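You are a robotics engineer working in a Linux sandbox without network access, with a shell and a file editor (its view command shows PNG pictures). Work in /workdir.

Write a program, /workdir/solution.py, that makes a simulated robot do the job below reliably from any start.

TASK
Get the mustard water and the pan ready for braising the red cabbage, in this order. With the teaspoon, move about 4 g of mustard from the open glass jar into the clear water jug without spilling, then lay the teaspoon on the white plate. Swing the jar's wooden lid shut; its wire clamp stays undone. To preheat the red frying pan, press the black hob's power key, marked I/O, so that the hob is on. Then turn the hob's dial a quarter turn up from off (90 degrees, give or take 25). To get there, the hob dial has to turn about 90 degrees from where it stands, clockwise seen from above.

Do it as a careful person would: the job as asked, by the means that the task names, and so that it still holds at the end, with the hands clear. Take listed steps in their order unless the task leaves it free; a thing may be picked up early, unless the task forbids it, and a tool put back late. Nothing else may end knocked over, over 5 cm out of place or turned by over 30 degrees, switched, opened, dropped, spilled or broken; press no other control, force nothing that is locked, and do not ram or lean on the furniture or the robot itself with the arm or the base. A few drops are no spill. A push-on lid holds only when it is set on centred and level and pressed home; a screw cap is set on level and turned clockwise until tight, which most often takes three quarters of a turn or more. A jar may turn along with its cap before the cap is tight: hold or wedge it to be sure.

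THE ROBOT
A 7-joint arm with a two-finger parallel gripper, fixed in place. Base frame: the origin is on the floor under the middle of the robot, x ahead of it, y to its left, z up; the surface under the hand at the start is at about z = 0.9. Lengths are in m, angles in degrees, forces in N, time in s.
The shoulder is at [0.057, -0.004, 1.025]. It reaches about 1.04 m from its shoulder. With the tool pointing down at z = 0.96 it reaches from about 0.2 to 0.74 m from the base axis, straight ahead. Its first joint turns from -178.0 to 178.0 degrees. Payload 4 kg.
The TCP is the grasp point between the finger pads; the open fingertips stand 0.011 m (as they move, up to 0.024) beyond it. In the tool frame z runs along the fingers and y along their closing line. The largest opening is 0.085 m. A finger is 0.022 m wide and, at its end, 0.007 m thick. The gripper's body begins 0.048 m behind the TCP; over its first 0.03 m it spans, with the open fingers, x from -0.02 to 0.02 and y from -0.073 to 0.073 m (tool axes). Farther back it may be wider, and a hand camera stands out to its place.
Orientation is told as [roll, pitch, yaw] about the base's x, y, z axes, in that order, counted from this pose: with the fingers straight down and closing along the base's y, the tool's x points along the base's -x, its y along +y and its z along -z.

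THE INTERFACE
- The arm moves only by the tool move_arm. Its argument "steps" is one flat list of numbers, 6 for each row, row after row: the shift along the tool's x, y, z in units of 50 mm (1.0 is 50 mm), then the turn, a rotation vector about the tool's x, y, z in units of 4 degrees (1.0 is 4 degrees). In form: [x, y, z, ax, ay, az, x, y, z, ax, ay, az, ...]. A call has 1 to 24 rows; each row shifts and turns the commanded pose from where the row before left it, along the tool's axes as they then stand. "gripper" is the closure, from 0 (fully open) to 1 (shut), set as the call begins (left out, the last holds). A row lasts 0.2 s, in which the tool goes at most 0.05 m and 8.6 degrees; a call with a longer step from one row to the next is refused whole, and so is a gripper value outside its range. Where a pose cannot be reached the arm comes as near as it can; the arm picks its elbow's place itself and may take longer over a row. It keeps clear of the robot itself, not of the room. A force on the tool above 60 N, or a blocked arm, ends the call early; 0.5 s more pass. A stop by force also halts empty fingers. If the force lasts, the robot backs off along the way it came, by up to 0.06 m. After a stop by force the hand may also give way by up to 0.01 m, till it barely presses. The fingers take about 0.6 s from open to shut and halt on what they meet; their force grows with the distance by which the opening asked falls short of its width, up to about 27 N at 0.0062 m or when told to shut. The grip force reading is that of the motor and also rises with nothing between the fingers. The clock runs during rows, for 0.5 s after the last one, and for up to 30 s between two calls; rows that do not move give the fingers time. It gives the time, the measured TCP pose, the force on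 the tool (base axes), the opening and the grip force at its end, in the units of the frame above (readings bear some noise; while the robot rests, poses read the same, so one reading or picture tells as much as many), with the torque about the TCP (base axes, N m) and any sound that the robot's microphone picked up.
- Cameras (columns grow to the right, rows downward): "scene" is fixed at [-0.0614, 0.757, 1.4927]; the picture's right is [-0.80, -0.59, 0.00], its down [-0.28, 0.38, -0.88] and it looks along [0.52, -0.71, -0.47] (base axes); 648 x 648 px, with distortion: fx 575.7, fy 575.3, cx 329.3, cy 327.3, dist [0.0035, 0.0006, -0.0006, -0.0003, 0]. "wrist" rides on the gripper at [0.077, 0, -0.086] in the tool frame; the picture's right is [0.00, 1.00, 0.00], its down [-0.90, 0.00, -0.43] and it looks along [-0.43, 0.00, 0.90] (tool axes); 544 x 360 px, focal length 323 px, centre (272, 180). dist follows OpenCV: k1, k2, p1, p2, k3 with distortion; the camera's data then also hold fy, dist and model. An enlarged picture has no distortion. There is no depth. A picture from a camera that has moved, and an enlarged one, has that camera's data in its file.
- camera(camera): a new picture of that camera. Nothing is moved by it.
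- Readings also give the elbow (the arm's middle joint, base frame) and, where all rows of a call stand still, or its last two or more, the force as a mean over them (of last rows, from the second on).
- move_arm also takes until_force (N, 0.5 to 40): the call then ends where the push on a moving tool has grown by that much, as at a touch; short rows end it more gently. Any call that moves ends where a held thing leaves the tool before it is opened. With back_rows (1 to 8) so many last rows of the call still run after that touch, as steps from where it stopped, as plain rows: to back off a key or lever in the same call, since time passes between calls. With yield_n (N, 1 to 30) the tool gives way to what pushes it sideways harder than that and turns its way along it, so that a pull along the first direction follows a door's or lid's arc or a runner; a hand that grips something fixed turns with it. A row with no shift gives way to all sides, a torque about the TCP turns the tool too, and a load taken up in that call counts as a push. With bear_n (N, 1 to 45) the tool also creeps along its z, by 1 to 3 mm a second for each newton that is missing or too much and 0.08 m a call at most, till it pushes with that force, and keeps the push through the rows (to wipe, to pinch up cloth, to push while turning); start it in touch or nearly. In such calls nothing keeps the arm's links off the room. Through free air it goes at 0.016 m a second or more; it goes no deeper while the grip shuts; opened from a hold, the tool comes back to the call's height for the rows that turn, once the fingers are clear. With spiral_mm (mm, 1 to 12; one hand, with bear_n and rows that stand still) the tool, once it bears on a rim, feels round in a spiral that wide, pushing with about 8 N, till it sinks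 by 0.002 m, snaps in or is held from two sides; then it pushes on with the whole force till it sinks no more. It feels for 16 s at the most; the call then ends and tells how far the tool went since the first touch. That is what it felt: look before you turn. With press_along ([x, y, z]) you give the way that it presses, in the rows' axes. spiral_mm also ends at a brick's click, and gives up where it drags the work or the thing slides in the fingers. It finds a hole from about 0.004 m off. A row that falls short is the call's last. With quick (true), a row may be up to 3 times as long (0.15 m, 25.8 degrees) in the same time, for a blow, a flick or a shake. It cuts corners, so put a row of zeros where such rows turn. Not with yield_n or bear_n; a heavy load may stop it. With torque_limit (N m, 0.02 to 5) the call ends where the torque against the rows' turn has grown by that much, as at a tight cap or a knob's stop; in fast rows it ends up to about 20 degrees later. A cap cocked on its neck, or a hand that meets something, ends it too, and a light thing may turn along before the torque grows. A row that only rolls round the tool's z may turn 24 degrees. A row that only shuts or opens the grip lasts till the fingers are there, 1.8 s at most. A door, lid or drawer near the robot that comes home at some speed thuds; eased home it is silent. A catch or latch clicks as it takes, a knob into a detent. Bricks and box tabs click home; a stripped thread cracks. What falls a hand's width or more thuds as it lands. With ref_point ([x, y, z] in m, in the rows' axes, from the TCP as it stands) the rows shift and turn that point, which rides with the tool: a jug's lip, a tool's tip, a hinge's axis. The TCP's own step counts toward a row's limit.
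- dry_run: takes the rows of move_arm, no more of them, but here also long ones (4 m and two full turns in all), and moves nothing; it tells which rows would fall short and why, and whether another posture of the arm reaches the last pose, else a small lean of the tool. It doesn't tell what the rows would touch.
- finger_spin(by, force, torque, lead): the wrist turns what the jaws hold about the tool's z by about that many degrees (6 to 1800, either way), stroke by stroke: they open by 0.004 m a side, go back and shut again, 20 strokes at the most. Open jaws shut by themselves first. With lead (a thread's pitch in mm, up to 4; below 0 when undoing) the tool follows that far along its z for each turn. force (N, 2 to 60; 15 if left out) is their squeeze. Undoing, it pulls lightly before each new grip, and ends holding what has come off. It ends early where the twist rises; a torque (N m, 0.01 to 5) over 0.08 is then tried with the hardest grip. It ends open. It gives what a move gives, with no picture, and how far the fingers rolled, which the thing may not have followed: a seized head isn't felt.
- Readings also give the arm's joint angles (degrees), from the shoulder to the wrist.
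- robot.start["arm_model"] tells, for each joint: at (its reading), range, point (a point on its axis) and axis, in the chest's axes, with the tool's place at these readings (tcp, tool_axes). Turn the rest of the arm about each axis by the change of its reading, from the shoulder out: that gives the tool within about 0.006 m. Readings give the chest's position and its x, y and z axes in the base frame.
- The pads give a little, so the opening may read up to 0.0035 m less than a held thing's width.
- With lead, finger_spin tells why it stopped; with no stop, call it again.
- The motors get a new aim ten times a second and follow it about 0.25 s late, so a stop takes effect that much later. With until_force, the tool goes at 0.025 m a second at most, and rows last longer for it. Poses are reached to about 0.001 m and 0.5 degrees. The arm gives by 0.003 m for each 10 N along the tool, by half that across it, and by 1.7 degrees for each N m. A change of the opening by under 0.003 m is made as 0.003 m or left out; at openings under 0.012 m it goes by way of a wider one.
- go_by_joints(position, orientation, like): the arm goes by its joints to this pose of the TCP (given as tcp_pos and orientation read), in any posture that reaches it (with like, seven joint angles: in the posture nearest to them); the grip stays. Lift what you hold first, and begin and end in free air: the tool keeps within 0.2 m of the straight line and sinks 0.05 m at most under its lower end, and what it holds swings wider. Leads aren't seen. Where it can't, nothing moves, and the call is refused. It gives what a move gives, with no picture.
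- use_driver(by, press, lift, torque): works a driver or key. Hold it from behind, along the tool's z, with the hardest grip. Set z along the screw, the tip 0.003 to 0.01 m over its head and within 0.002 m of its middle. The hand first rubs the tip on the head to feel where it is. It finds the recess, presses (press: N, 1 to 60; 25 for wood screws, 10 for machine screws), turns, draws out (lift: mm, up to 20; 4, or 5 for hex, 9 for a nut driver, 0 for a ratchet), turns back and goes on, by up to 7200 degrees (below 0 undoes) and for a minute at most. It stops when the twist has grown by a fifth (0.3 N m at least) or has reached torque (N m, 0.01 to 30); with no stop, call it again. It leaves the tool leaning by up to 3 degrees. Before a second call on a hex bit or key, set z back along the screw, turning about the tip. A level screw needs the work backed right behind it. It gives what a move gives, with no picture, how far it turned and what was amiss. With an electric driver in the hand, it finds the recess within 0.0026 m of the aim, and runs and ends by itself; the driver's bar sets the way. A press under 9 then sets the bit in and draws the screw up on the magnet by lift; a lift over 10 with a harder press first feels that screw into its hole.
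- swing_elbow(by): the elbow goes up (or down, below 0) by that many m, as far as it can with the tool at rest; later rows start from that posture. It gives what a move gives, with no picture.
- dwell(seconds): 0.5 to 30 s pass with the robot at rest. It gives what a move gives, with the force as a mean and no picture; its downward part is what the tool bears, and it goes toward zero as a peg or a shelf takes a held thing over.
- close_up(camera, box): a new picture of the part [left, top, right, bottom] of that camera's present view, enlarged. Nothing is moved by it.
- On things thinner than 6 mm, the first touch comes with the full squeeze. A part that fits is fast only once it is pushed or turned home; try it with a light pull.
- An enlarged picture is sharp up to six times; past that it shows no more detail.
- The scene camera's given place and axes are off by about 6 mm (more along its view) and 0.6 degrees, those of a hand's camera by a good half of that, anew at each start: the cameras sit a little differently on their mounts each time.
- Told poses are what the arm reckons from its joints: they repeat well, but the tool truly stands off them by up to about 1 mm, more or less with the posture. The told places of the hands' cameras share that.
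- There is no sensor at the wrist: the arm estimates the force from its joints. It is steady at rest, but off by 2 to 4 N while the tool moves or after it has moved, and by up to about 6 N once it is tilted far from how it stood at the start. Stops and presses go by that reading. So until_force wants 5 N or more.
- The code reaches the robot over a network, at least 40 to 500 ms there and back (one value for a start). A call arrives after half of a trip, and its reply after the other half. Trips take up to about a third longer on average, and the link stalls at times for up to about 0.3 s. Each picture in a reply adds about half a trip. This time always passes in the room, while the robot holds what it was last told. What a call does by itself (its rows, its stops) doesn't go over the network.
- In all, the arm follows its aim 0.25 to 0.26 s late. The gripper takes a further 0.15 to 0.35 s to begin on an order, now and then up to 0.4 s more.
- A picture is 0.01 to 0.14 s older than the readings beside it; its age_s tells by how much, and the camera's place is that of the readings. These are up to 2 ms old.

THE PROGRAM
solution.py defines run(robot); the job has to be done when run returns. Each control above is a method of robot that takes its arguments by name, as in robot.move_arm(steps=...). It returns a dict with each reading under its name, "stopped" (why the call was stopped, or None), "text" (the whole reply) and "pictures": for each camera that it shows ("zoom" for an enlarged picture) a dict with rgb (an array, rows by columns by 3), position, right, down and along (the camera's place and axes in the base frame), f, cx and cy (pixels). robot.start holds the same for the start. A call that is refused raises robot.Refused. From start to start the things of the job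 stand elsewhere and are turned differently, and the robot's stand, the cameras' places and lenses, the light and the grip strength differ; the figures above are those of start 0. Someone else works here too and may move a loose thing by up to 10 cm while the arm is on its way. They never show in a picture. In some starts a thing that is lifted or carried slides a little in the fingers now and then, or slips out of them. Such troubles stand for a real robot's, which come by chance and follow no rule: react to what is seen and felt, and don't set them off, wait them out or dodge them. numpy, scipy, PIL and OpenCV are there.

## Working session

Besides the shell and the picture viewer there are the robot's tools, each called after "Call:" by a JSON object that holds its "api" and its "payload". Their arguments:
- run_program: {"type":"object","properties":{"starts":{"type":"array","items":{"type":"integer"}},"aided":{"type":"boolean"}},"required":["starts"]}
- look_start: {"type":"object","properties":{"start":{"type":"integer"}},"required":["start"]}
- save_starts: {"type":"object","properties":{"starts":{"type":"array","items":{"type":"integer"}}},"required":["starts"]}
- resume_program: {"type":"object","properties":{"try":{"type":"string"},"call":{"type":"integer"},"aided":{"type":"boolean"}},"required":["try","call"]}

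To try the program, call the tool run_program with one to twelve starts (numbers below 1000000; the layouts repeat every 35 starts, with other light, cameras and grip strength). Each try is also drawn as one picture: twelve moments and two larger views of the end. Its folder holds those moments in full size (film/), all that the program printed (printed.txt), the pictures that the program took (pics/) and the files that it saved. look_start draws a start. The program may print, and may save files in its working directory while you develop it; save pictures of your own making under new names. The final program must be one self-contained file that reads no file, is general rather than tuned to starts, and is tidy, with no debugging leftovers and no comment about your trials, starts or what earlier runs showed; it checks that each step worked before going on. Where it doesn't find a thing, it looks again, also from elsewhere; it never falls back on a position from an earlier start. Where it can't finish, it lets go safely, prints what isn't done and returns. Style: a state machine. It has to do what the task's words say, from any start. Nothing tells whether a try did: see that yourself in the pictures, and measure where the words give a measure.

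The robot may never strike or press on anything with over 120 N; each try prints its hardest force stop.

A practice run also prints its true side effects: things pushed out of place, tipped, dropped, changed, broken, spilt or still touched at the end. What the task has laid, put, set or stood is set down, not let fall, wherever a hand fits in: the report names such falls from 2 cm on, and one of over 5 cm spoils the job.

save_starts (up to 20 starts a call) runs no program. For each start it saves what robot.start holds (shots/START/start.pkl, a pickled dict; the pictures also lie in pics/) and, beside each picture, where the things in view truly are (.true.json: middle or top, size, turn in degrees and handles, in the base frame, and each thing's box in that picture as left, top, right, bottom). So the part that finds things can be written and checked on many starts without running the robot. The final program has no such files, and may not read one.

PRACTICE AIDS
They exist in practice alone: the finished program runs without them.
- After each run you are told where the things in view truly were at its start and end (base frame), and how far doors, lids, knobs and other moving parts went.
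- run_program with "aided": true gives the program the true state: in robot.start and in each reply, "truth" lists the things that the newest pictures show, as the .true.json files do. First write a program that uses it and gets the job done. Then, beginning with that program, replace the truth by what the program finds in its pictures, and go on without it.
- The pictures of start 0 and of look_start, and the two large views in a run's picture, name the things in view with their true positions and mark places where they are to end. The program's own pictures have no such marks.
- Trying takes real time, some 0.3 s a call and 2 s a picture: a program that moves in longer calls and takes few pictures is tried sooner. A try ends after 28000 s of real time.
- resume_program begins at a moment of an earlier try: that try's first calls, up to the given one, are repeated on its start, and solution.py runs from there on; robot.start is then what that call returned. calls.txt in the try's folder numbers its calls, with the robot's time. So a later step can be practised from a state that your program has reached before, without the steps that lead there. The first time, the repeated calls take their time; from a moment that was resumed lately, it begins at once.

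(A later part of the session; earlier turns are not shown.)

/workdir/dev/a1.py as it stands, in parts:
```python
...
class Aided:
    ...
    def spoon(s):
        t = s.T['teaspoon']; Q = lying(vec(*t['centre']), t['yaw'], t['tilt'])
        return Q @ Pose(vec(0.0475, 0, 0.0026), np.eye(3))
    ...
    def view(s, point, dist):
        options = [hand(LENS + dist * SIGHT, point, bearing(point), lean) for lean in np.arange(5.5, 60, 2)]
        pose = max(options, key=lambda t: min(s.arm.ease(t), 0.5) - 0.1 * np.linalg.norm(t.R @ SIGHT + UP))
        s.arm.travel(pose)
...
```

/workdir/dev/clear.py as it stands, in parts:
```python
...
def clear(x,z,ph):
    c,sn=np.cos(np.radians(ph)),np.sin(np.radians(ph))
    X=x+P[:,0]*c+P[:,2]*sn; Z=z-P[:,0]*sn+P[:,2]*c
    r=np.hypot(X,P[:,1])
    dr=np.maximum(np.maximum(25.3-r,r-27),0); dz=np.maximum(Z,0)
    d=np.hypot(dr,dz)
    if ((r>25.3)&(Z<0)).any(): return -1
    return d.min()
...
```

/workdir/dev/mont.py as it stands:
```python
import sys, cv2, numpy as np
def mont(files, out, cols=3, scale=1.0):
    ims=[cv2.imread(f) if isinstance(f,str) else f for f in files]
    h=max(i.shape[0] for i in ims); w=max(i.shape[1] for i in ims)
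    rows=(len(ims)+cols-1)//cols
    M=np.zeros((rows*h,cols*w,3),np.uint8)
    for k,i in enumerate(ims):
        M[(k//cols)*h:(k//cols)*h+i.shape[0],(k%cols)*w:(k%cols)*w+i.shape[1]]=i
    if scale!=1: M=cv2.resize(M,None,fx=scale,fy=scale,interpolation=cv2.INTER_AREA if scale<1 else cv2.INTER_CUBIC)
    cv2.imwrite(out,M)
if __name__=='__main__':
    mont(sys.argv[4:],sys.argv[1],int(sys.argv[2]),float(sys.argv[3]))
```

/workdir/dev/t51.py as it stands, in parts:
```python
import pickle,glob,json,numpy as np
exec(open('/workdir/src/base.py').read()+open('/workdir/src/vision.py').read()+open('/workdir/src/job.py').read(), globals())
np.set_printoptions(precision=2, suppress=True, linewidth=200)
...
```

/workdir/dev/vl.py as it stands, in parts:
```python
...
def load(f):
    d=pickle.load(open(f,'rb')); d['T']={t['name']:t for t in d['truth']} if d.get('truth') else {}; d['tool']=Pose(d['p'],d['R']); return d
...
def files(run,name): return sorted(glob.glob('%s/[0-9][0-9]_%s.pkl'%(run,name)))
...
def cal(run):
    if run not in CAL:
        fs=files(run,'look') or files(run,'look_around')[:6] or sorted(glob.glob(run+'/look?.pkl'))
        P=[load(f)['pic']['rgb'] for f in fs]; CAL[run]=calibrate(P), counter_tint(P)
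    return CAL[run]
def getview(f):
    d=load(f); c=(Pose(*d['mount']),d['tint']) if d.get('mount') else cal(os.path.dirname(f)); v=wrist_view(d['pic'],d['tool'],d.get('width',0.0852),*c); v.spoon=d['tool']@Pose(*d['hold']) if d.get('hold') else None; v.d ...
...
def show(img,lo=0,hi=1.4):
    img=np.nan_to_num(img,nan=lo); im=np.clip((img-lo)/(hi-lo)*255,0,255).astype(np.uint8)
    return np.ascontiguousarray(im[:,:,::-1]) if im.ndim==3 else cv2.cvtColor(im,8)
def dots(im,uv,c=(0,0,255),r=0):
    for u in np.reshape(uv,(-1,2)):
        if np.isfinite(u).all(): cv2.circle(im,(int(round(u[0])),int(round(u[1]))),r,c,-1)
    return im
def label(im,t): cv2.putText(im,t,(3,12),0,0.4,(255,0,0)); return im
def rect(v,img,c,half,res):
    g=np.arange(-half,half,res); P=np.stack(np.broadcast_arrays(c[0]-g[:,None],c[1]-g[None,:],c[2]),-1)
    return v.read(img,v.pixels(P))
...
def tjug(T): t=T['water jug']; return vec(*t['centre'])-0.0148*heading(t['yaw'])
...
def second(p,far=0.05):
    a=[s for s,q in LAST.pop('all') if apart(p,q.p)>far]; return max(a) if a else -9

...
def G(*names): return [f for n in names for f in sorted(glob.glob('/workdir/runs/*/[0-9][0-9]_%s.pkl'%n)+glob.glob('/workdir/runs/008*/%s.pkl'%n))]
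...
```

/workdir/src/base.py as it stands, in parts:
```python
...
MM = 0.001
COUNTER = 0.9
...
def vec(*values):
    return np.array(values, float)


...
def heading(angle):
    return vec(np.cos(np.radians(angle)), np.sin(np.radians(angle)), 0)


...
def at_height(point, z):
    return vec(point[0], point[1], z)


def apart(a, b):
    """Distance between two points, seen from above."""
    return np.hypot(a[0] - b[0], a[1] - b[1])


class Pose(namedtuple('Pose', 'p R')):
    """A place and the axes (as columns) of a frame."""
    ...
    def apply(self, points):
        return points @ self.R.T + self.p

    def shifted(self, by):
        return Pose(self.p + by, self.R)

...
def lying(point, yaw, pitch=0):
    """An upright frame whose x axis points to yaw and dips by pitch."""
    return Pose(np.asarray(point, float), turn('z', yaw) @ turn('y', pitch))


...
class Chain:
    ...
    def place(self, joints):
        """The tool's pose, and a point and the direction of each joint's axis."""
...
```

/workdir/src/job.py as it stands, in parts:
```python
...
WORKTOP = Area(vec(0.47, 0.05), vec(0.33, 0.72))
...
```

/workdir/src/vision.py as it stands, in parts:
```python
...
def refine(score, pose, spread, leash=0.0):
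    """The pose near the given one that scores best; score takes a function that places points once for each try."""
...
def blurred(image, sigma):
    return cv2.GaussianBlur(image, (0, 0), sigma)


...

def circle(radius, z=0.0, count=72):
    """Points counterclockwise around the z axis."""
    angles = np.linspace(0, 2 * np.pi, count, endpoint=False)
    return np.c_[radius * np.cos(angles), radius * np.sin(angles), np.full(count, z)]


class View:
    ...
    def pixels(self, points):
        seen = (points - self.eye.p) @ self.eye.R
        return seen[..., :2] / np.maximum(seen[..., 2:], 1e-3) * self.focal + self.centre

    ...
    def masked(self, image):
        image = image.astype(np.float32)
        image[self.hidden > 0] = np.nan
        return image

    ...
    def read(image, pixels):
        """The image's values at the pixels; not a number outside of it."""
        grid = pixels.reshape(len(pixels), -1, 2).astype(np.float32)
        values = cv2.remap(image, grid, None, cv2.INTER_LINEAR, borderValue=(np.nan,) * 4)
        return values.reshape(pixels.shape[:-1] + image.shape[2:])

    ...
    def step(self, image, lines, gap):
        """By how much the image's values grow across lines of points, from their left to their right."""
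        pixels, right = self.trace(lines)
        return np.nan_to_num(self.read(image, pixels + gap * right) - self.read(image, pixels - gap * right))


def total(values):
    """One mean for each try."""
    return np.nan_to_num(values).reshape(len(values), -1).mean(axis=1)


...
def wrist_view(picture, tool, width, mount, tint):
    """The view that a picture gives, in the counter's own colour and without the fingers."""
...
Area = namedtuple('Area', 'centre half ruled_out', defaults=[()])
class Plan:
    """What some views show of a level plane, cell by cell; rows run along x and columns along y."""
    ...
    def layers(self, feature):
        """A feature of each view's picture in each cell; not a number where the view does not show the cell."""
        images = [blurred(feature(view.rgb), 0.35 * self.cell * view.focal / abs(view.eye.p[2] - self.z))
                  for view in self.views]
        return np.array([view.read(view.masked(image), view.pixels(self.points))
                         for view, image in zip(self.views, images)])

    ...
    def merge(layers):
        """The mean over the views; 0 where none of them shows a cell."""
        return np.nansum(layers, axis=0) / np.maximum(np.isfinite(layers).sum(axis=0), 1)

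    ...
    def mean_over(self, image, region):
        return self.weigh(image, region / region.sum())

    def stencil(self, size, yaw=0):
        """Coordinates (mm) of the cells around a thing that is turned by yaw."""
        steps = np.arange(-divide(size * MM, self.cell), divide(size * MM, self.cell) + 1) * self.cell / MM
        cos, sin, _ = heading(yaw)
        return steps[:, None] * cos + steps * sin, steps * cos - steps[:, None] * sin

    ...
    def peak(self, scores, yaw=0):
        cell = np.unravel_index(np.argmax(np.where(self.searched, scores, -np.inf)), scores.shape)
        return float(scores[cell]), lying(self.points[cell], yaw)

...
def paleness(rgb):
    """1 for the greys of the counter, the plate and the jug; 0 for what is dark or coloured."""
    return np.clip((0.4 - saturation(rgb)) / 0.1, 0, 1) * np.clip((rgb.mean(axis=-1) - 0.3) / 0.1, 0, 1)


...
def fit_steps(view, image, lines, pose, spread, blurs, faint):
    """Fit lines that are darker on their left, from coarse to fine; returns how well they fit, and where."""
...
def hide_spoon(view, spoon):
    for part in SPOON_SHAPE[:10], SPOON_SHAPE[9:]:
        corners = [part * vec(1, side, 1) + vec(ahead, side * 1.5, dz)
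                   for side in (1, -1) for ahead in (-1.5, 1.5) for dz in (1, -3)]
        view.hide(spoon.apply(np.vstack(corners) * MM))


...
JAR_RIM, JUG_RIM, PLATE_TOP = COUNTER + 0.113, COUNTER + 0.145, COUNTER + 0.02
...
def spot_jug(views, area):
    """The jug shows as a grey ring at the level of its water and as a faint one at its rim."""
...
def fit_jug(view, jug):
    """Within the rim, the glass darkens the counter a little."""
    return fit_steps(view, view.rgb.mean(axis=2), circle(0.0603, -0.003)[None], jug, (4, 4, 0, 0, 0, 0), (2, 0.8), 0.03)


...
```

View /workdir/view/a.png

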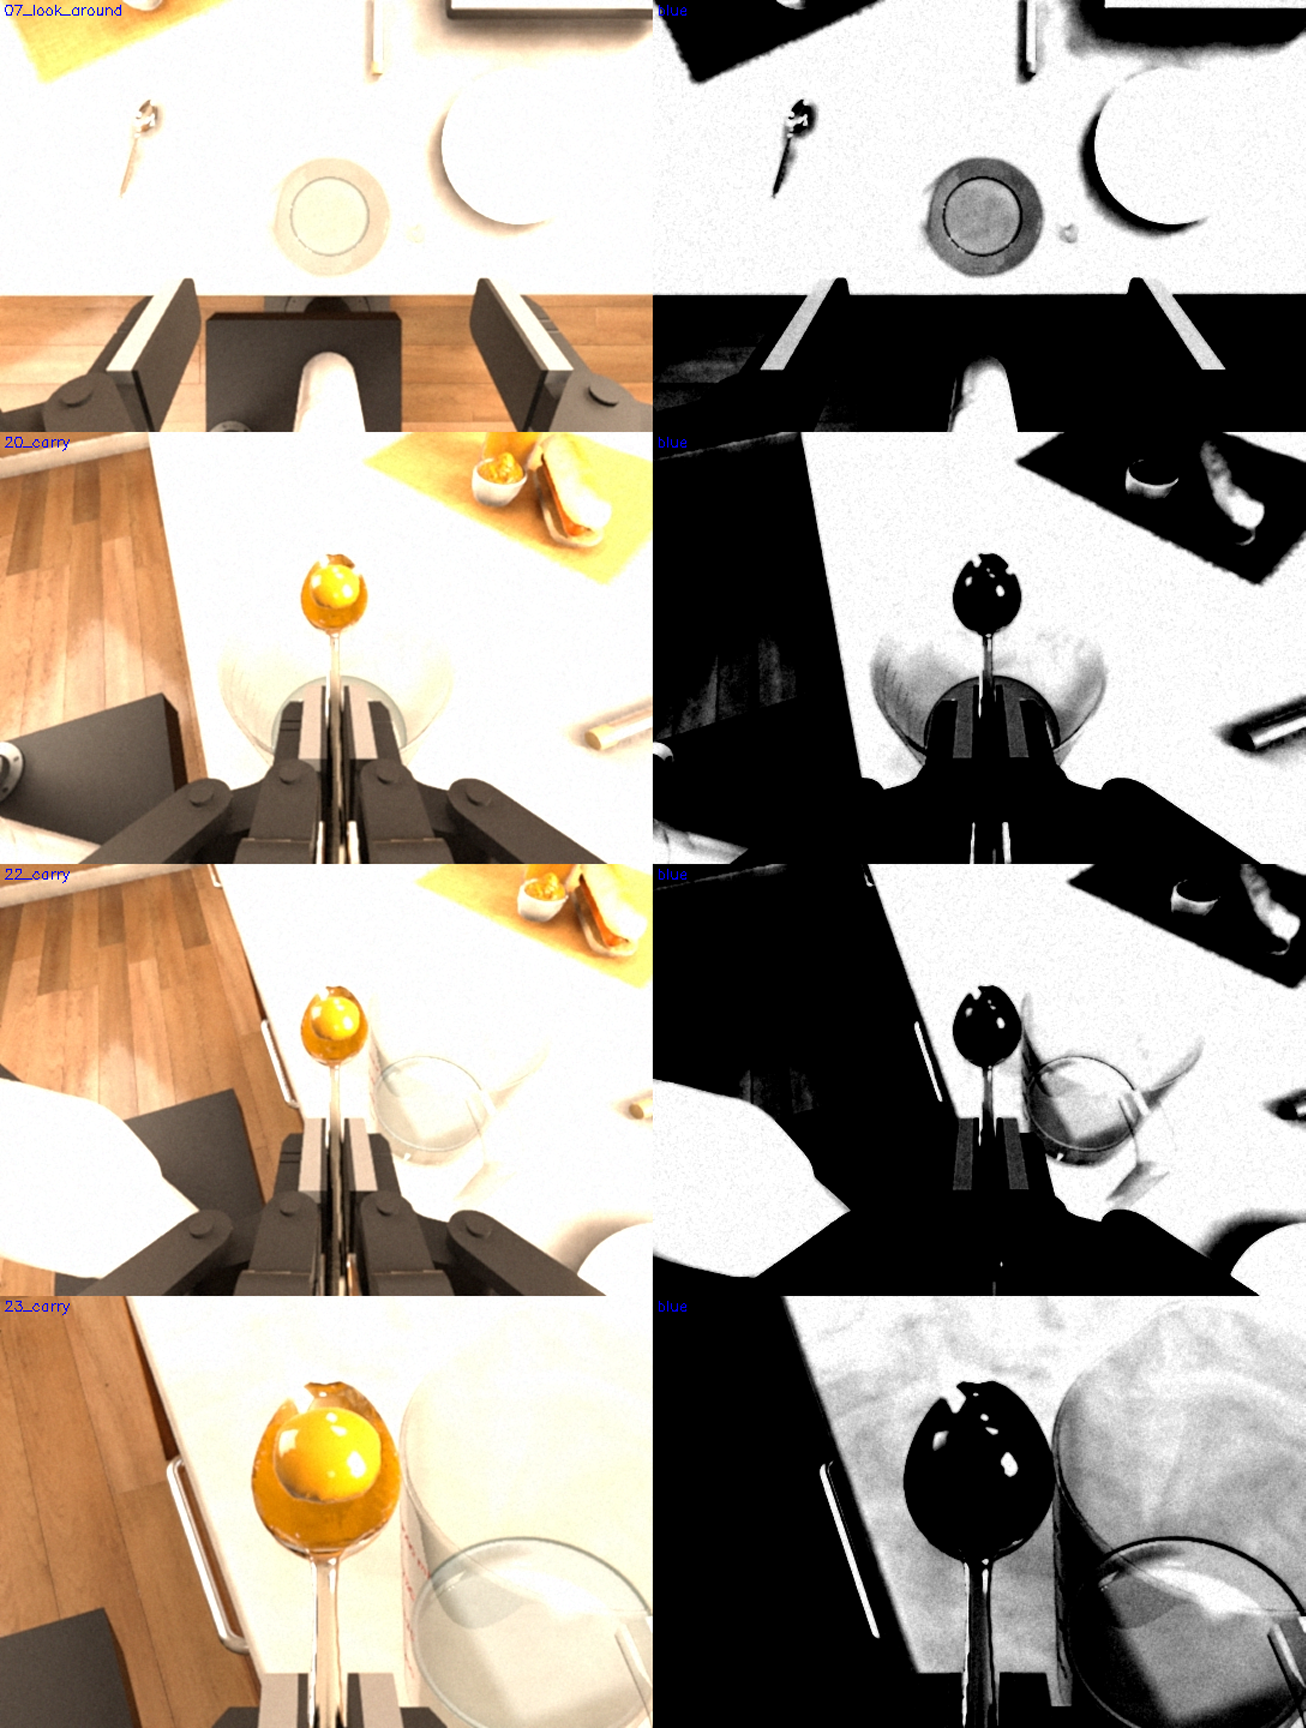

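```bash
cd /workdir/dev && cat > t63.py <<'E'
from vl import *
fs=[f for f in G('carry') if f[14:17]>='020']
ZW=COUNTER+0.038-JUG_RIM
rim=circle(0.0603,-0.003); wo=circle(0.0505,ZW); wi=circle(0.045,ZW)[::-1]
def A(v,j): return fit_jug(v,j)
def Bf(lines,ch,faint=0.03):
    def f(v,j):
        img=v.rgb.mean(axis=2) if ch=='m' else v.rgb.min(axis=2) if ch=='min' else v.rgb[...,2]
        return fit_steps(v,img,np.array(lines),j,(4,4,0,0,0,0),(2,0.8),faint)
    return f
V={'A':A,'blue':Bf([rim],'b'),'blue.02':Bf([rim],'b',0.02),'r+wo':Bf([rim,wo],'b'),'r+wo+wi':Bf([rim,wo,wi],'b'),'r+wo+wi m':Bf([rim,wo,wi],'m')}
res={k:dict(p=[],n=[],e=[]) for k in V}; rng=np.random.default_rng(1); names=[]
for f in fs:
    d=load(f)
    if d['pic']['rgb'].shape!=(360,544,3) or abs(d['pic']['f']-323)>10 or 'water jug' not in d['T'] or f[14:17] in('028',): continue
    v=getview(f); hide_spoon(v,v.spoon); t=lying(at_height(tjug(v.T),JUG_RIM),0)
    if apart(v.spoon.p,t.p)>0.02: continue
    names.append(v.name)
    offs=[rng.uniform(0.015,0.1)*heading(rng.uniform(0,360)) for _ in range(8)]
    for k,fn in V.items():
        s,p=fn(v,t.shifted(vec(0.002,-0.002,0))); res[k]['p'].append(s); res[k]['e'].append(apart(p.p,t.p)*1000)
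        for o in offs:
            s,p=fn(v,t.shifted(o))
            if apart(p.p,t.p)>0.012: res[k]['n'].append(s)
print(len(names))
b=np.array(['116' in n for n in names])
for k,r in res.items():
    p=np.array(r['p']); print(k,'116:',p[b],'others low',np.sort(p[~b])[:6],'med %.2f'%np.median(p),'neg',np.sort(r['n'])[-6:],'err max %.1f med %.1f'%(max(r['e']),np.median(r['e'])))
E
time python t63.py
```

```text
37
A 116: [0.33 0.33 0.39 0.29] others low [0.51 0.55 0.61 0.61 0.65 0.65] med 0.69 neg [0.3  0.31 0.31 0.35 0.36 0.39] err max 4.3 med 0.8
blue 116: [0.42 0.44 0.47 0.39] others low [0.49 0.52 0.6  0.6  0.62 0.62] med 0.70 neg [0.34 0.34 0.36 0.36 0.37 0.38] err max 4.3 med 0.8
blue.02 116: [0.44 0.47 0.5  0.42] others low [0.52 0.54 0.56 0.62 0.64 0.66] med 0.73 neg [0.41 0.42 0.42 0.43 0.44 0.44] err max 5.7 med 0.9
r+wo 116: [0.39 0.5  0.51 0.3 ] others low [0.36 0.39 0.42 0.43 0.47 0.49] med 0.62 neg [0.25 0.26 0.26 0.26 0.27 0.27] err max 4.3 med 0.8
r+wo+wi 116: [0.26 0.34 0.34 0.2 ] others low [0.24 0.26 0.28 0.29 0.32 0.34] med 0.42 neg [0.21 0.21 0.21 0.21 0.22 0.26] err max 4.3 med 0.9
r+wo+wi m 116: [0.21 0.28 0.29 0.15] others low [0.23 0.26 0.27 0.28 0.3  0.31] med 0.42 neg [0.19 0.2  0.2  0.21 0.21 0.26] err max 5.6 med 0.9
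real	1m27.605s
user	1m27.706s
sys	0m0.054s
```

```bash
cd /workdir/dev && cat > t64.py <<'E'
from vl import *
for run in ['030_start116','030_start105','030_start122','027_start18']:
    fs=sorted(glob.glob('/workdir/runs/%s/[0-9][0-9]_*.pkl'%run)); prev=None
    print(run,[ '%s:%d'%(os.path.basename(f)[:2],load(f)['pic']['rgb'].mean()) for f in fs[:40]])
    for f in fs[:40]:
        v=getview(f) if load(f).get('mount') else None
        if v is not None and prev is not None and np.linalg.norm(v.eye.p-prev.eye.p)<0.002:
            a,b=sorted((v,prev),key=lambda w:w.focal)
            if b.focal>a.focal*1.1:
                H,W=b.rgb.shape[:2]; uu,vv=np.meshgrid(np.arange(5,W-5,4),np.arange(5,H-5,4)); 
                rays=np.stack([(uu-b.centre[0])/b.focal,(vv-b.centre[1])/b.focal,1+0*uu],-1)
                P=b.eye.apply(rays*0.3); A=a.read(blurred(a.d['pic']['rgb'].astype(np.float32),1),a.pixels(P))[...,2]; B=blurred(b.d['pic']['rgb'].astype(np.float32),2)[vv,uu][...,2]
                ok=np.isfinite(A)&(A<240)&(B<240)&(A>40)
                print('   ',os.path.basename(f),'zoom %.1f'%(b.focal/a.focal),'ratio %.3f'%np.median(B[ok]/A[ok]),'mean full %.0f, full in box %.0f, zoom %.0f'%(a.d['pic']['rgb'].mean(),np.nanmean(a.read(a.d['pic']['rgb'].astype(np.float32),a.pixels(P))),b.d['pic']['rgb'].mean()))
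        prev=v
E
time python t64.py
```

```text
030_start116 ['01:211', '02:213', '03:200', '04:196', '05:208', '06:193', '07:205', '08:217', '09:196', '10:227', '11:245', '12:226', '13:243', '14:187', '15:208', '16:184', '17:208', '18:211', '19:241', '20:191', '21:238', '22:189', '23:193', '24:193', '25:239', '26:193', '27:241', '28:192', '29:208', '30:189', '31:237', '32:189', '33:239', '34:188', '35:198', '36:193', '37:235', '38:187', '39:199', '40:201']
    09_look_around.pkl zoom 1.7 ratio 1.006 mean full 217, full in box 196, zoom 197
    11_take_spoon.pkl zoom 2.0 ratio 0.900 mean full 227, full in box 248, zoom 246
    15_reach_jar.pkl zoom 1.3 ratio 0.886 mean full 208, full in box 199, zoom 188
    17_scoop.pkl zoom 1.6 ratio 0.936 mean full 209, full in box 190, zoom 184
    20_carry.pkl zoom 2.2 ratio 0.994 mean full 191, full in box 242, zoom 242
    23_carry.pkl zoom 2.2 ratio 0.869 mean full 189, full in box 205, zoom 193
    26_carry.pkl zoom 2.2 ratio 0.941 mean full 193, full in box 243, zoom 240
    29_carry.pkl zoom 2.2 ratio 1.001 mean full 192, full in box 208, zoom 208
    32_carry.pkl zoom 2.2 ratio 0.943 mean full 190, full in box 240, zoom 237
    35_carry.pkl zoom 2.2 ratio 0.939 mean full 189, full in box 204, zoom 199
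    37_carry.pkl zoom 2.2 ratio 0.932 mean full 193, full in box 239, zoom 235
    39_carry.pkl zoom 2.2 ratio 0.959 mean full 187, full in box 203, zoom 200
030_start105 ['01:195', '02:174', '03:175', '04:172', '05:189', '06:158', '07:166', '08:192', '09:160', '10:171', '11:193', '12:175', '13:188', '14:187', '15:205', '16:199', '17:186', '18:228', '19:195', '20:201', '21:160', '22:164', '23:156', '24:166', '25:179', '26:190', '27:151', '28:189', '29:186', '30:149', '31:214', '32:178', '33:195', '34:175', '35:185', '36:158', '37:194', '38:175', '39:167', '40:111']
    09_look_around.pkl zoom 1.7 ratio 0.960 mean full 193, full in box 165, zoom 160
    11_take_spoon.pkl zoom 2.0 ratio 1.023 mean full 171, full in box 190, zoom 193
    15_take_spoon.pkl zoom 2.0 ratio 0.969 mean full 188, full in box 213, zoom 206
    18_take_spoon.pkl zoom 2.0 ratio 1.079 mean full 186, full in box 213, zoom 228
    22_reach_jar.pkl zoom 1.3 ratio 1.057 mean full 164, full in box 153, zoom 161
    24_scoop.pkl zoom 1.6 ratio 1.084 mean full 167, full in box 145, zoom 157
    27_carry.pkl zoom 2.2 ratio 1.019 mean full 151, full in box 187, zoom 190
    30_lay_spoon.pkl zoom 2.2 ratio 0.842 mean full 149, full in box 210, zoom 186
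    32_lay_spoon.pkl zoom 2.2 ratio 0.954 mean full 178, full in box 222, zoom 214
    34_check_plate.pkl zoom 2.0 ratio 0.655 mean full 196, full in box 235, zoom 176
    36_shut_lid.pkl zoom 1.7 ratio 0.999 mean full 186, full in box 158, zoom 158
    40_check_hob.pkl zoom 3.8 ratio 0.989 mean full 167, full in box 114, zoom 112
030_start122 ['01:170', '02:159', '03:146', '04:146', '05:165', '06:137', '07:131', '08:162', '09:130', '10:158', '11:179', '12:166', '13:162', '14:186', '15:158', '16:167', '17:125', '18:138', '19:123', '20:146', '21:167', '22:131', '23:107', '24:159', '25:163', '26:141', '27:221', '28:167', '29:160', '30:173', '31:156', '32:140', '33:163', '34:140', '35:141', '36:109', '37:129', '38:154', '39:106', '40:122']
    09_look_around.pkl zoom 1.8 ratio 0.936 mean full 163, full in box 138, zoom 130
    11_take_spoon.pkl zoom 2.0 ratio 0.996 mean full 158, full in box 180, zoom 179
    14_take_spoon.pkl zoom 2.0 ratio 1.019 mean full 163, full in box 184, zoom 187
    16_take_spoon.pkl zoom 2.1 ratio 1.013 mean full 158, full in box 165, zoom 167
    18_reach_jar.pkl zoom 1.3 ratio 0.976 mean full 139, full in box 128, zoom 126
    20_scoop.pkl zoom 1.6 ratio 0.971 mean full 147, full in box 126, zoom 124
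    23_carry.pkl zoom 2.2 ratio 1.116 mean full 108, full in box 118, zoom 131
    26_lay_spoon.pkl zoom 2.2 ratio 0.790 mean full 141, full in box 200, zoom 163
    28_lay_spoon.pkl zoom 2.2 ratio 1.013 mean full 168, full in box 219, zoom 222
    30_check_plate.pkl zoom 2.1 ratio 0.787 mean full 160, full in box 214, zoom 174
    32_shut_lid.pkl zoom 1.8 ratio 1.060 mean full 157, full in box 133, zoom 141
    36_check_hob.pkl zoom 3.9 ratio 1.145 mean full 142, full in box 97, zoom 110
    39_check_hob.pkl zoom 3.9 ratio 0.998 mean full 154, full in box 107, zoom 106
027_start18 ['01:192', '02:170', '03:158', '04:166', '05:184', '06:174', '07:161', '08:193', '09:164', '10:195', '11:209', '12:209', '13:194', '14:227', '15:188', '16:216', '17:153', '18:160', '19:155', '20:163', '21:185', '22:212', '23:166', '24:185', '25:189', '26:144', '27:183', '28:156', '29:173', '30:204', '31:199', '32:160', '33:189', '34:186', '35:178', '36:126', '37:157', '38:184', '39:119', '40:141']
    09_look_around.pkl zoom 1.8 ratio 1.001 mean full 193, full in box 164, zoom 164
    11_take_spoon.pkl zoom 2.0 ratio 0.934 mean full 195, full in box 222, zoom 209
    14_take_spoon.pkl zoom 2.0 ratio 1.040 mean full 195, full in box 222, zoom 227
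    18_reach_jar.pkl zoom 1.3 ratio 1.037 mean full 160, full in box 148, zoom 153
    20_scoop.pkl zoom 1.6 ratio 1.105 mean full 164, full in box 143, zoom 156
    23_carry.pkl zoom 2.3 ratio 0.993 mean full 166, full in box 213, zoom 212
    26_lay_spoon.pkl zoom 2.3 ratio 0.875 mean full 144, full in box 208, zoom 189
    28_lay_spoon.pkl zoom 2.3 ratio 0.856 mean full 156, full in box 210, zoom 183
    30_check_plate.pkl zoom 2.1 ratio 0.933 mean full 173, full in box 216, zoom 205
    32_shut_lid.pkl zoom 1.7 ratio 0.915 mean full 199, full in box 169, zoom 160
    36_check_hob.pkl zoom 3.9 ratio 1.037 mean full 178, full in box 123, zoom 127
    39_check_hob.pkl zoom 3.9 ratio 0.899 mean full 185, full in box 134, zoom 119
real	0m0.757s
user	0m0.859s
sys	0m0.076s
```

```bash
cd /workdir/dev && cat > burn.py <<'E'
from vl import *
RNG=np.random.default_rng(0)
def burnt_view(f,level=None):
    d=load(f); mount,tint=(Pose(*d['mount']),d['tint']) if d.get('mount') else cal(os.path.dirname(f))
    pic=dict(d['pic'])
    if level and tint.min()<250:
        g=level/tint.min(); x=blurred(pic['rgb'].astype(np.float32),0.5)*g
        pic['rgb']=np.clip(np.minimum(x,255)+RNG.normal(0,2.5,x.shape),0,255).astype(np.uint8); tint=np.minimum(tint*g,254)
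    v=wrist_view(pic,d['tool'],d.get('width',0.0852),mount,tint); v.spoon=d['tool']@Pose(*d['hold']) if d.get('hold') else None; v.d=d; v.T=d['T']; v.name=f[14:-4]
    v.full=abs(d['pic']['f']-323)<10
    return v
E
cat > t65.py <<'E'
from burn import *
def legible(rgb):
    darkest=rgb.min(axis=-1)
    return (blurred(darkest,1.5)<0.98*darkest.max()).astype(np.float32)
def fit2(lines,feat,faint,floor):
    def f(view,pose):
        image=feat(view.rgb); spread=(4,4,0,0,0,0); blurs=(2,0.8)
        scale = view.focal / np.linalg.norm(pose.p - view.eye.p) * MM
        for blur in blurs:
            gap = max(blur * scale, 1)
            soft = view.masked(blurred(image, 0.7 * gap))
            score=lambda place: total(np.tanh(view.step(soft, place(lines), gap) / faint))
            pose = refine(score, pose, np.array(spread) * blur / blurs[0])
        seen=np.nan_to_num(view.read(view.masked(legible(view.rgb)), view.pixels(pose.apply(lines)))).mean()
        return score(lambda points: pose.apply(points[None]))[0] / max(seen, floor), pose
    return f
ZW=COUNTER+0.038-JUG_RIM
rim=circle(0.0603,-0.003); wo=circle(0.0505,ZW)
mean=lambda r:r.mean(axis=2); mn=lambda r:r.min(axis=2)
V={'A':fit_jug,'mean':fit2(rim[None],mean,0.03,0.5),'min':fit2(rim[None],mn,0.03,0.5),'min+wo':fit2(np.array([rim,wo]),mn,0.03,0.35),'mean+wo':fit2(np.array([rim,wo]),mean,0.03,0.35)}
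fs=[f for f in G('carry') if f[14:17]>='020' and f[14:17]!='028']
for level in None,255,280:
  res={k:dict(p=[],n=[],e=[]) for k in V}; rng=np.random.default_rng(1); names=[]
  for f in fs:
    v=burnt_view(f,level)
    if not v.full: continue
    hide_spoon(v,v.spoon); t=lying(at_height(tjug(v.T),JUG_RIM),0)
    if apart(v.spoon.p,t.p)>0.02: continue
    names.append(v.name)
    offs=[rng.uniform(0.025,0.1)*heading(rng.uniform(0,360)) for _ in range(4)]
    for k,fn in V.items():
        s,p=fn(v,t.shifted(vec(0.002,-0.002,0))); res[k]['p'].append(s); res[k]['e'].append(apart(p.p,t.p)*1000)
        for o in offs:
            s,p=fn(v,t.shifted(o))
            if apart(p.p,t.p)>0.015: res[k]['n'].append(s)
  b=np.array(['116' in n for n in names]); print('level',level)
  for k,r in res.items():
    p=np.array(r['p']); print(' ',k,'116:',p[b],'others low',np.sort(p[~b])[:6],'med %.2f'%np.median(p),'neg',np.sort(r['n'])[-6:],'err max %.1f med %.1f'%(max(r['e']),np.median(r['e'])))
E
time python t65.py
```

```text
level None
  A 116: [0.33 0.33 0.39 0.29] others low [0.51 0.55 0.61 0.61 0.65 0.65] med 0.69 neg [0.33 0.33 0.33 0.35 0.35 0.41] err max 4.3 med 0.8
  mean 116: [0.47 0.47 0.57 0.4 ] others low [0.51 0.55 0.61 0.61 0.65 0.65] med 0.70 neg [0.33 0.33 0.33 0.35 0.35 0.41] err max 4.3 med 0.8
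  min 116: [0.58 0.59 0.68 0.52] others low [0.49 0.52 0.6  0.6  0.61 0.62] med 0.69 neg [0.34 0.34 0.34 0.34 0.42 0.54] err max 4.4 med 0.8
  min+wo 116: [0.56 0.7  0.73 0.43] others low [0.45 0.5  0.56 0.57 0.58 0.61] med 0.73 neg [0.3  0.3  0.3  0.3  0.31 0.32] err max 5.6 med 0.9
  mean+wo 116: [0.45 0.61 0.62 0.33] others low [0.44 0.5  0.55 0.59 0.6  0.63] med 0.72 neg [0.28 0.29 0.29 0.3  0.31 0.31] err max 5.6 med 0.9
level 255
  A 116: [0.33 0.33 0.39 0.29] others low [0.32 0.34 0.36 0.36 0.39 0.42] med 0.56 neg [0.31 0.31 0.31 0.33 0.35 0.44] err max 5.7 med 0.9
  mean 116: [0.47 0.47 0.57 0.4 ] others low [0.43 0.45 0.49 0.5  0.5  0.51] med 0.57 neg [0.31 0.31 0.31 0.33 0.35 0.44] err max 5.7 med 0.9
  min 116: [0.58 0.59 0.68 0.52] others low [0.37 0.48 0.49 0.52 0.57 0.59] med 0.65 neg [0.35 0.35 0.35 0.44 0.45 0.54] err max 4.3 med 0.8
  min+wo 116: [0.56 0.7  0.73 0.43] others low [0.27 0.44 0.54 0.55 0.57 0.6 ] med 0.70 neg [0.29 0.3  0.31 0.32 0.32 0.32] err max 6.7 med 0.9
  mean+wo 116: [0.45 0.61 0.62 0.33] others low [0.25 0.36 0.5  0.5  0.53 0.53] med 0.63 neg [0.26 0.26 0.27 0.27 0.28 0.31] err max 5.9 med 0.9
level 280
  A 116: [0.33 0.33 0.39 0.29] others low [0.19 0.23 0.25 0.26 0.27 0.27] med 0.40 neg [0.27 0.28 0.3  0.3  0.32 0.33] err max 6.0 med 0.9
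  mean 116: [0.47 0.47 0.57 0.4 ] others low [0.21 0.34 0.34 0.37 0.38 0.39] med 0.52 neg [0.28 0.3  0.3  0.32 0.33 0.36] err max 6.0 med 0.9
  min 116: [0.58 0.59 0.68 0.52] others low [0.22 0.24 0.39 0.4  0.41 0.45] med 0.62 neg [0.33 0.33 0.36 0.37 0.44 0.54] err max 14.0 med 0.9
  min+wo 116: [0.56 0.7  0.73 0.43] others low [0.16 0.18 0.19 0.38 0.39 0.44] med 0.65 neg [0.31 0.31 0.32 0.32 0.32 0.32] err max 14.0 med 1.0
  mean+wo 116: [0.45 0.61 0.62 0.33] others low [0.15 0.3  0.3  0.32 0.36 0.4 ] med 0.60 neg [0.26 0.26 0.26 0.27 0.28 0.3 ] err max 2.6 med 1.0
real	2m25.741s
user	2m20.596s
sys	0m0.514s
```

```bash
cd /workdir && cp -r src /tmp/src_before && python - <<'E'
import re
p='src/vision.py'; s=open(p).read()
s=s.replace('''def circle(radius, z=0.0, count=72):''','''def darkest(rgb):
    """The colour that is the last to burn out in strong light."""
    return rgb.min(axis=-1)


def legible(rgb):
    """1 where a picture can show an edge; 0 where it is burnt out."""
    return (blurred(darkest(rgb), 1.5) < 0.98 * darkest(rgb).max()).astype(np.float32)


def circle(radius, z=0.0, count=72):''')
open(p,'w').write(s)
E
cd dev && cat > t66.py <<'E'
from burn import *
def matcher(self, layers, faint, burn, floor=0.6):
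    slopes = np.gradient(layers, axis=(1, 2))
    shown = np.nan_to_num(self.layers(legible)).max(axis=0) if burn else np.isfinite(layers).any(0)
    fields = [self.merge(slope / (np.hypot(*slopes) + faint)) for slope in slopes] + [shown]
    def match(lines):
        along = np.gradient(lines, axis=-2).reshape(-1, 3)
        along /= np.linalg.norm(along, axis=1, keepdims=True)
        cells = np.round(lines.reshape(-1, 3)[:, :2] / self.cell).astype(int)
        reach = np.abs(cells).max()
        weights = np.zeros((3, 2 * reach + 1, 2 * reach + 1))
        for layer, values in zip(weights, (along[:, 1], -along[:, 0], 1)):
            np.add.at(layer, tuple(cells.T + reach), values / len(cells))
        x, y, shown = map(self.weigh, fields, weights)
        return (x + y) / np.maximum(shown, floor)
    return match
def jugv(feat,burn):
    def f(views,area):
        water, rim = (Plan(views, area, z, 2 * MM, 0.07) for z in (COUNTER + 0.038, JUG_RIM - 3 * MM))
        coloured = water.mean_over(water.merge(1 - paleness(water.rgb)), np.hypot(*water.stencil(50)) < 50)
        at_water, at_rim = (matcher(p,p.layers(feat) if feat else p.grey,0.01,burn) for p in (water,rim))
        rings = at_water(circle(0.0505)) - at_water(circle(0.045)) + at_rim(circle(0.0603))
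        score, jug = water.peak(rings / 3 - coloured / 2)
        return score, lying(at_height(jug.p, JUG_RIM), 0)
    return f
def platev(feat,burn):
    def f(views,area):
        plan = Plan(views, area, PLATE_TOP, 3 * MM, 0.11)
        return plan.peak(-matcher(plan,plan.layers(feat) if feat else plan.grey, 0.02,burn)(circle(0.099)))
    return f
runs=[r for r in sorted(glob.glob('/workdir/runs/0[23]*')) if r[14:17] in ('027','030','028','024','025','026')]
def sets(what,level):
    for r in runs:
        fs=files(r,'look_around')
        if what=='jug':
            if len(fs)>6 and r[14:17] in('027','030'):
                yield 'survey',[burnt_view(f,level) for f in fs[:6]]
                yield 'hover',[burnt_view(fs[6],level)]
            for f in files(r,'carry'):
                v=burnt_view(f,level)
                if v.full and r[14:17]!='028':
                    hide_spoon(v,v.spoon); yield 'over' if apart(v.spoon.p,tjug(v.T))<0.02 else 'side',[v]
        else:
            if r[14:17]=='028': continue
            if len(fs)>6 and r[14:17] in('027','030'): yield 'survey',[burnt_view(f,level) for f in fs[:6]]
            for st in 'lay_spoon','check_plate':
                for f in files(r,st)[:4 if st=='lay_spoon' else 1]:
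                    v=burnt_view(f,level)
                    if v.full:
                        if v.spoon: hide_spoon(v,v.spoon)
                        yield st,[v]
if __name__=='__main__':
  what=sys.argv[1]; mk=jugv if what=='jug' else platev
  V={'A':mk(None,0),'burn':mk(None,1),'min+burn':mk(darkest,1)}
  for level in None,275:
    res={}
    for kind,vs in sets(what,level):
        T=vs[-1].T; t=tjug(T) if what=='jug' else vec(*T['side plate']['centre'])
        for k,fn in V.items():
            LAST.clear(); s,p=fn(vs,WORKTOP if kind=='survey' else Area(t,0.13)); ok=apart(p.p,t)<0.012
            res.setdefault((kind,k),[]).append((s if ok else 0,second(t) if ok else s,'116' in vs[0].name))
    print('level',level)
    for (kind,k),r in sorted(res.items()):
        r=np.array(r); b=r[:,2]>0; print('  %-11s %-9s'%(kind,k),'116',r[b,0][:8],'low',np.sort(r[~b,0])[:5],'med %.2f'%np.median(r[:,0]),'neg',np.sort(r[:,1])[-4:])
E
(time python t66.py jug > /tmp/j.txt 2>&1 &) ; time python t66.py plate; sleep 100; cat /tmp/j.txt
```

```text
level None
  check_plate A         116 [] low [0.88 0.88 0.89 0.89 0.9 ] med 0.90 neg [0.3  0.3  0.32 0.32]
  check_plate burn      116 [] low [0.89 0.9  0.9  0.9  0.9 ] med 0.93 neg [0.35 0.37 0.38 0.39]
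  check_plate min+burn  116 [] low [0.89 0.89 0.89 0.89 0.9 ] med 0.92 neg [0.34 0.36 0.37 0.4 ]
  lay_spoon   A         116 [] low [0.61 0.64 0.65 0.65 0.66] med 0.82 neg [0.32 0.32 0.32 0.33]
  lay_spoon   burn      116 [] low [0.61 0.64 0.65 0.65 0.66] med 0.82 neg [0.33 0.36 0.36 0.38]
  lay_spoon   min+burn  116 [] low [0.61 0.62 0.63 0.63 0.64] med 0.81 neg [0.34 0.35 0.35 0.35]
  survey      A         116 [0.5] low [0.87 0.87 0.87 0.88 0.88] med 0.89 neg [0.39 0.39 0.4  0.42]
  survey      burn      116 [0.66] low [0.87 0.88 0.88 0.88 0.88] med 0.90 neg [0.41 0.42 0.42 0.54]
  survey      min+burn  116 [0.78] low [0.86 0.86 0.87 0.87 0.87] med 0.89 neg [0.4  0.4  0.42 0.56]
level 275
  check_plate A         116 [] low [0.57 0.61 0.65 0.67 0.69] med 0.78 neg [0.26 0.26 0.27 0.28]
  check_plate burn      116 [] low [0.81 0.84 0.84 0.89 0.89] med 0.94 neg [0.39 0.39 0.4  0.4 ]
  check_plate min+burn  116 [] low [0.95 0.97 0.99 1.   1.  ] med 1.03 neg [0.39 0.39 0.4  0.41]
  lay_spoon   A         116 [] low [0.   0.   0.27 0.28 0.3 ] med 0.66 neg [0.31 0.31 0.34 0.34]
  lay_spoon   burn      116 [] low [0.   0.   0.   0.27 0.3 ] med 0.74 neg [0.35 0.35 0.35 0.35]
  lay_spoon   min+burn  116 [] low [0.   0.   0.32 0.33 0.4 ] med 0.81 neg [0.36 0.37 0.37 0.37]
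  survey      A         116 [0.5] low [0.47 0.54 0.58 0.6  0.61] med 0.67 neg [0.34 0.34 0.34 0.4 ]
  survey      burn      116 [0.66] low [0.64 0.67 0.68 0.7  0.71] med 0.72 neg [0.46 0.47 0.48 0.54]
  survey      min+burn  116 [0.78] low [0.7  0.73 0.74 0.76 0.78] med 0.79 neg [0.48 0.48 0.49 0.56]
real	0m53.005s
user	0m47.637s
sys	0m1.943s
```

```bash
sleep 45; cat /tmp/j.txt
```

```text
level None
  hover       A         116 [0.72] low [0.75 0.75 0.76 0.76 0.76] med 0.80 neg [0.15 0.15 0.16 0.17]
  hover       burn      116 [0.75] low [0.75 0.75 0.76 0.76 0.76] med 0.80 neg [0.15 0.15 0.16 0.17]
  hover       min+burn  116 [0.82] low [0.77 0.77 0.77 0.78 0.78] med 0.81 neg [0.15 0.16 0.17 0.19]
  over        A         116 [0.   0.17 0.17 0.  ] low [0.   0.   0.18 0.18 0.19] med 0.23 neg [0.19 0.2  0.2  0.21]
  over        burn      116 [0.14 0.19 0.19 0.  ] low [0.   0.   0.18 0.18 0.19] med 0.23 neg [0.2  0.2  0.21 0.22]
  over        min+burn  116 [0.17 0.22 0.21 0.  ] low [0.   0.   0.17 0.18 0.18] med 0.22 neg [0.2  0.2  0.21 0.21]
  side        A         116 [0.27 0.29 0.   0.31 0.   0.3  0.28 0.26] low [] med 0.27 neg [0.25 0.26 0.27 0.28]
  side        burn      116 [0.27 0.27 0.   0.29 0.   0.27 0.28 0.22] low [] med 0.27 neg [0.25 0.27 0.28 0.29]
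  side        min+burn  116 [0.27 0.25 0.3  0.27 0.   0.23 0.28 0.25] low [] med 0.27 neg [0.26 0.27 0.28 0.28]
  survey      A         116 [0.39] low [0.46 0.48 0.49 0.51 0.51] med 0.54 neg [0.19 0.2  0.2  0.2 ]
  survey      burn      116 [0.4] low [0.46 0.48 0.49 0.51 0.51] med 0.54 neg [0.24 0.24 0.26 0.28]
  survey      min+burn  116 [0.44] low [0.47 0.47 0.49 0.51 0.52] med 0.56 neg [0.25 0.25 0.27 0.27]
level 275
  hover       A         116 [0.72] low [0.72 0.76 0.77 0.78 0.78] med 0.79 neg [0.11 0.12 0.13 0.14]
  hover       burn      116 [0.75] low [0.75 0.77 0.78 0.79 0.79] med 0.80 neg [0.18 0.18 0.21 0.24]
  hover       min+burn  116 [0.82] low [0.75 0.75 0.76 0.77 0.77] med 0.80 neg [0.19 0.19 0.23 0.26]
  over        A         116 [0.   0.17 0.17 0.  ] low [0. 0. 0. 0. 0.] med 0.17 neg [0.17 0.18 0.18 0.18]
  over        burn      116 [0.14 0.19 0.19 0.  ] low [0. 0. 0. 0. 0.] med 0.19 neg [0.19 0.2  0.21 0.24]
  over        min+burn  116 [0.17 0.22 0.21 0.  ] low [0. 0. 0. 0. 0.] med 0.20 neg [0.22 0.22 0.23 0.24]
  side        A         116 [0.27 0.29 0.   0.31 0.   0.3  0.28 0.26] low [] med 0.27 neg [0.25 0.26 0.27 0.28]
  side        burn      116 [0.27 0.27 0.   0.29 0.   0.27 0.28 0.22] low [] med 0.27 neg [0.25 0.27 0.28 0.29]
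  side        min+burn  116 [0.27 0.25 0.3  0.27 0.   0.23 0.28 0.25] low [] med 0.27 neg [0.26 0.27 0.28 0.28]
  survey      A         116 [0.39] low [0.46 0.47 0.47 0.48 0.49] med 0.53 neg [0.19 0.2  0.2  0.21]
  survey      burn      116 [0.4] low [0.46 0.47 0.48 0.49 0.49] med 0.53 neg [0.24 0.27 0.28 0.28]
  survey      min+burn  116 [0.44] low [0.44 0.47 0.48 0.48 0.48] med 0.53 neg [0.26 0.28 0.28 0.31]
```

```bash
cd /workdir/dev && cat > t67.py <<'E'
from burn import *
ims=[]
fs=[f for f in G('carry') if f[14:17]>='020']
for f in fs:
    v=burnt_view(f)
    if not v.full: continue
    t=tjug(v.T)
    if f[14:17]=='028' or ('116' in f and apart(v.spoon.p,t)>0.02 and len(ims)<14): 
        hide_spoon(v,v.spoon)
        s,p=spot_jug([v],Area(t,0.2)); print(v.name,'%.2f'%s,(p.p-t)[:2],'eye off',(v.eye.p-t), apart(v.spoon.p,t))
        c=at_height(p.p if '028' in f else t,COUNTER+0.038)
        im=show(rect(v,v.masked(darkest(v.rgb)),c,0.11,0.0007),0.5,1.15)
        for r in 0.045,0.0505: dots(im,(0.11-circle(r,0,24)[:,1::-1])/0.0007)
        ims.append(label(im,v.name))
out(ims,4,1)
E
python t67.py
```

```text
028_start37/40_carry 0.31 [0. 0.] eye off [ 0.11 -0.02  0.24] 0.0991117421299474
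028_start37/42_carry 0.19 [0. 0.] eye off [ 0.07 -0.12  0.27] 0.019266864928190814
028_start37/44_carry 0.50 [0. 0.] eye off [ 0.21 -0.04  0.27] 0.16535272858582387
028_start37/46_carry 0.31 [0. 0.] eye off [ 0.01 -0.12  0.24] 0.0007159497082699829
028_start44/34_carry 0.49 [0. 0.] eye off [-0.07 -0.1   0.24] 0.10003016602152535
028_start44/36_carry 0.46 [-0. -0.] eye off [-0.13 -0.19  0.27] 0.17632159024475647
028_start44/38_carry 0.29 [0. 0.] eye off [ 0.   -0.12  0.24] 0.0029168928878103243
030_start116/22_carry 0.27 [0. 0.] eye off [-0.13 -0.15  0.27] 0.10511356790251399
030_start116/24_carry 0.29 [0. 0.] eye off [ 0.02 -0.2   0.27] 0.10633846845419936
030_start116/28_carry 0.26 [-0.07  0.06] eye off [-0.14 -0.15  0.27] 0.10719071406602862
030_start116/30_carry 0.31 [0. 0.] eye off [ 0.01 -0.2   0.27] 0.10696210785797625
030_start116/34_carry 0.28 [-0.07  0.06] eye off [-0.14 -0.15  0.27] 0.10615805690018759
030_start116/36_carry 0.30 [0. 0.] eye off [ 0.02 -0.2   0.27] 0.10809725335528284
030_start116/38_carry 0.28 [0. 0.] eye off [-0.14 -0.15  0.27] 0.10629862232668662
```

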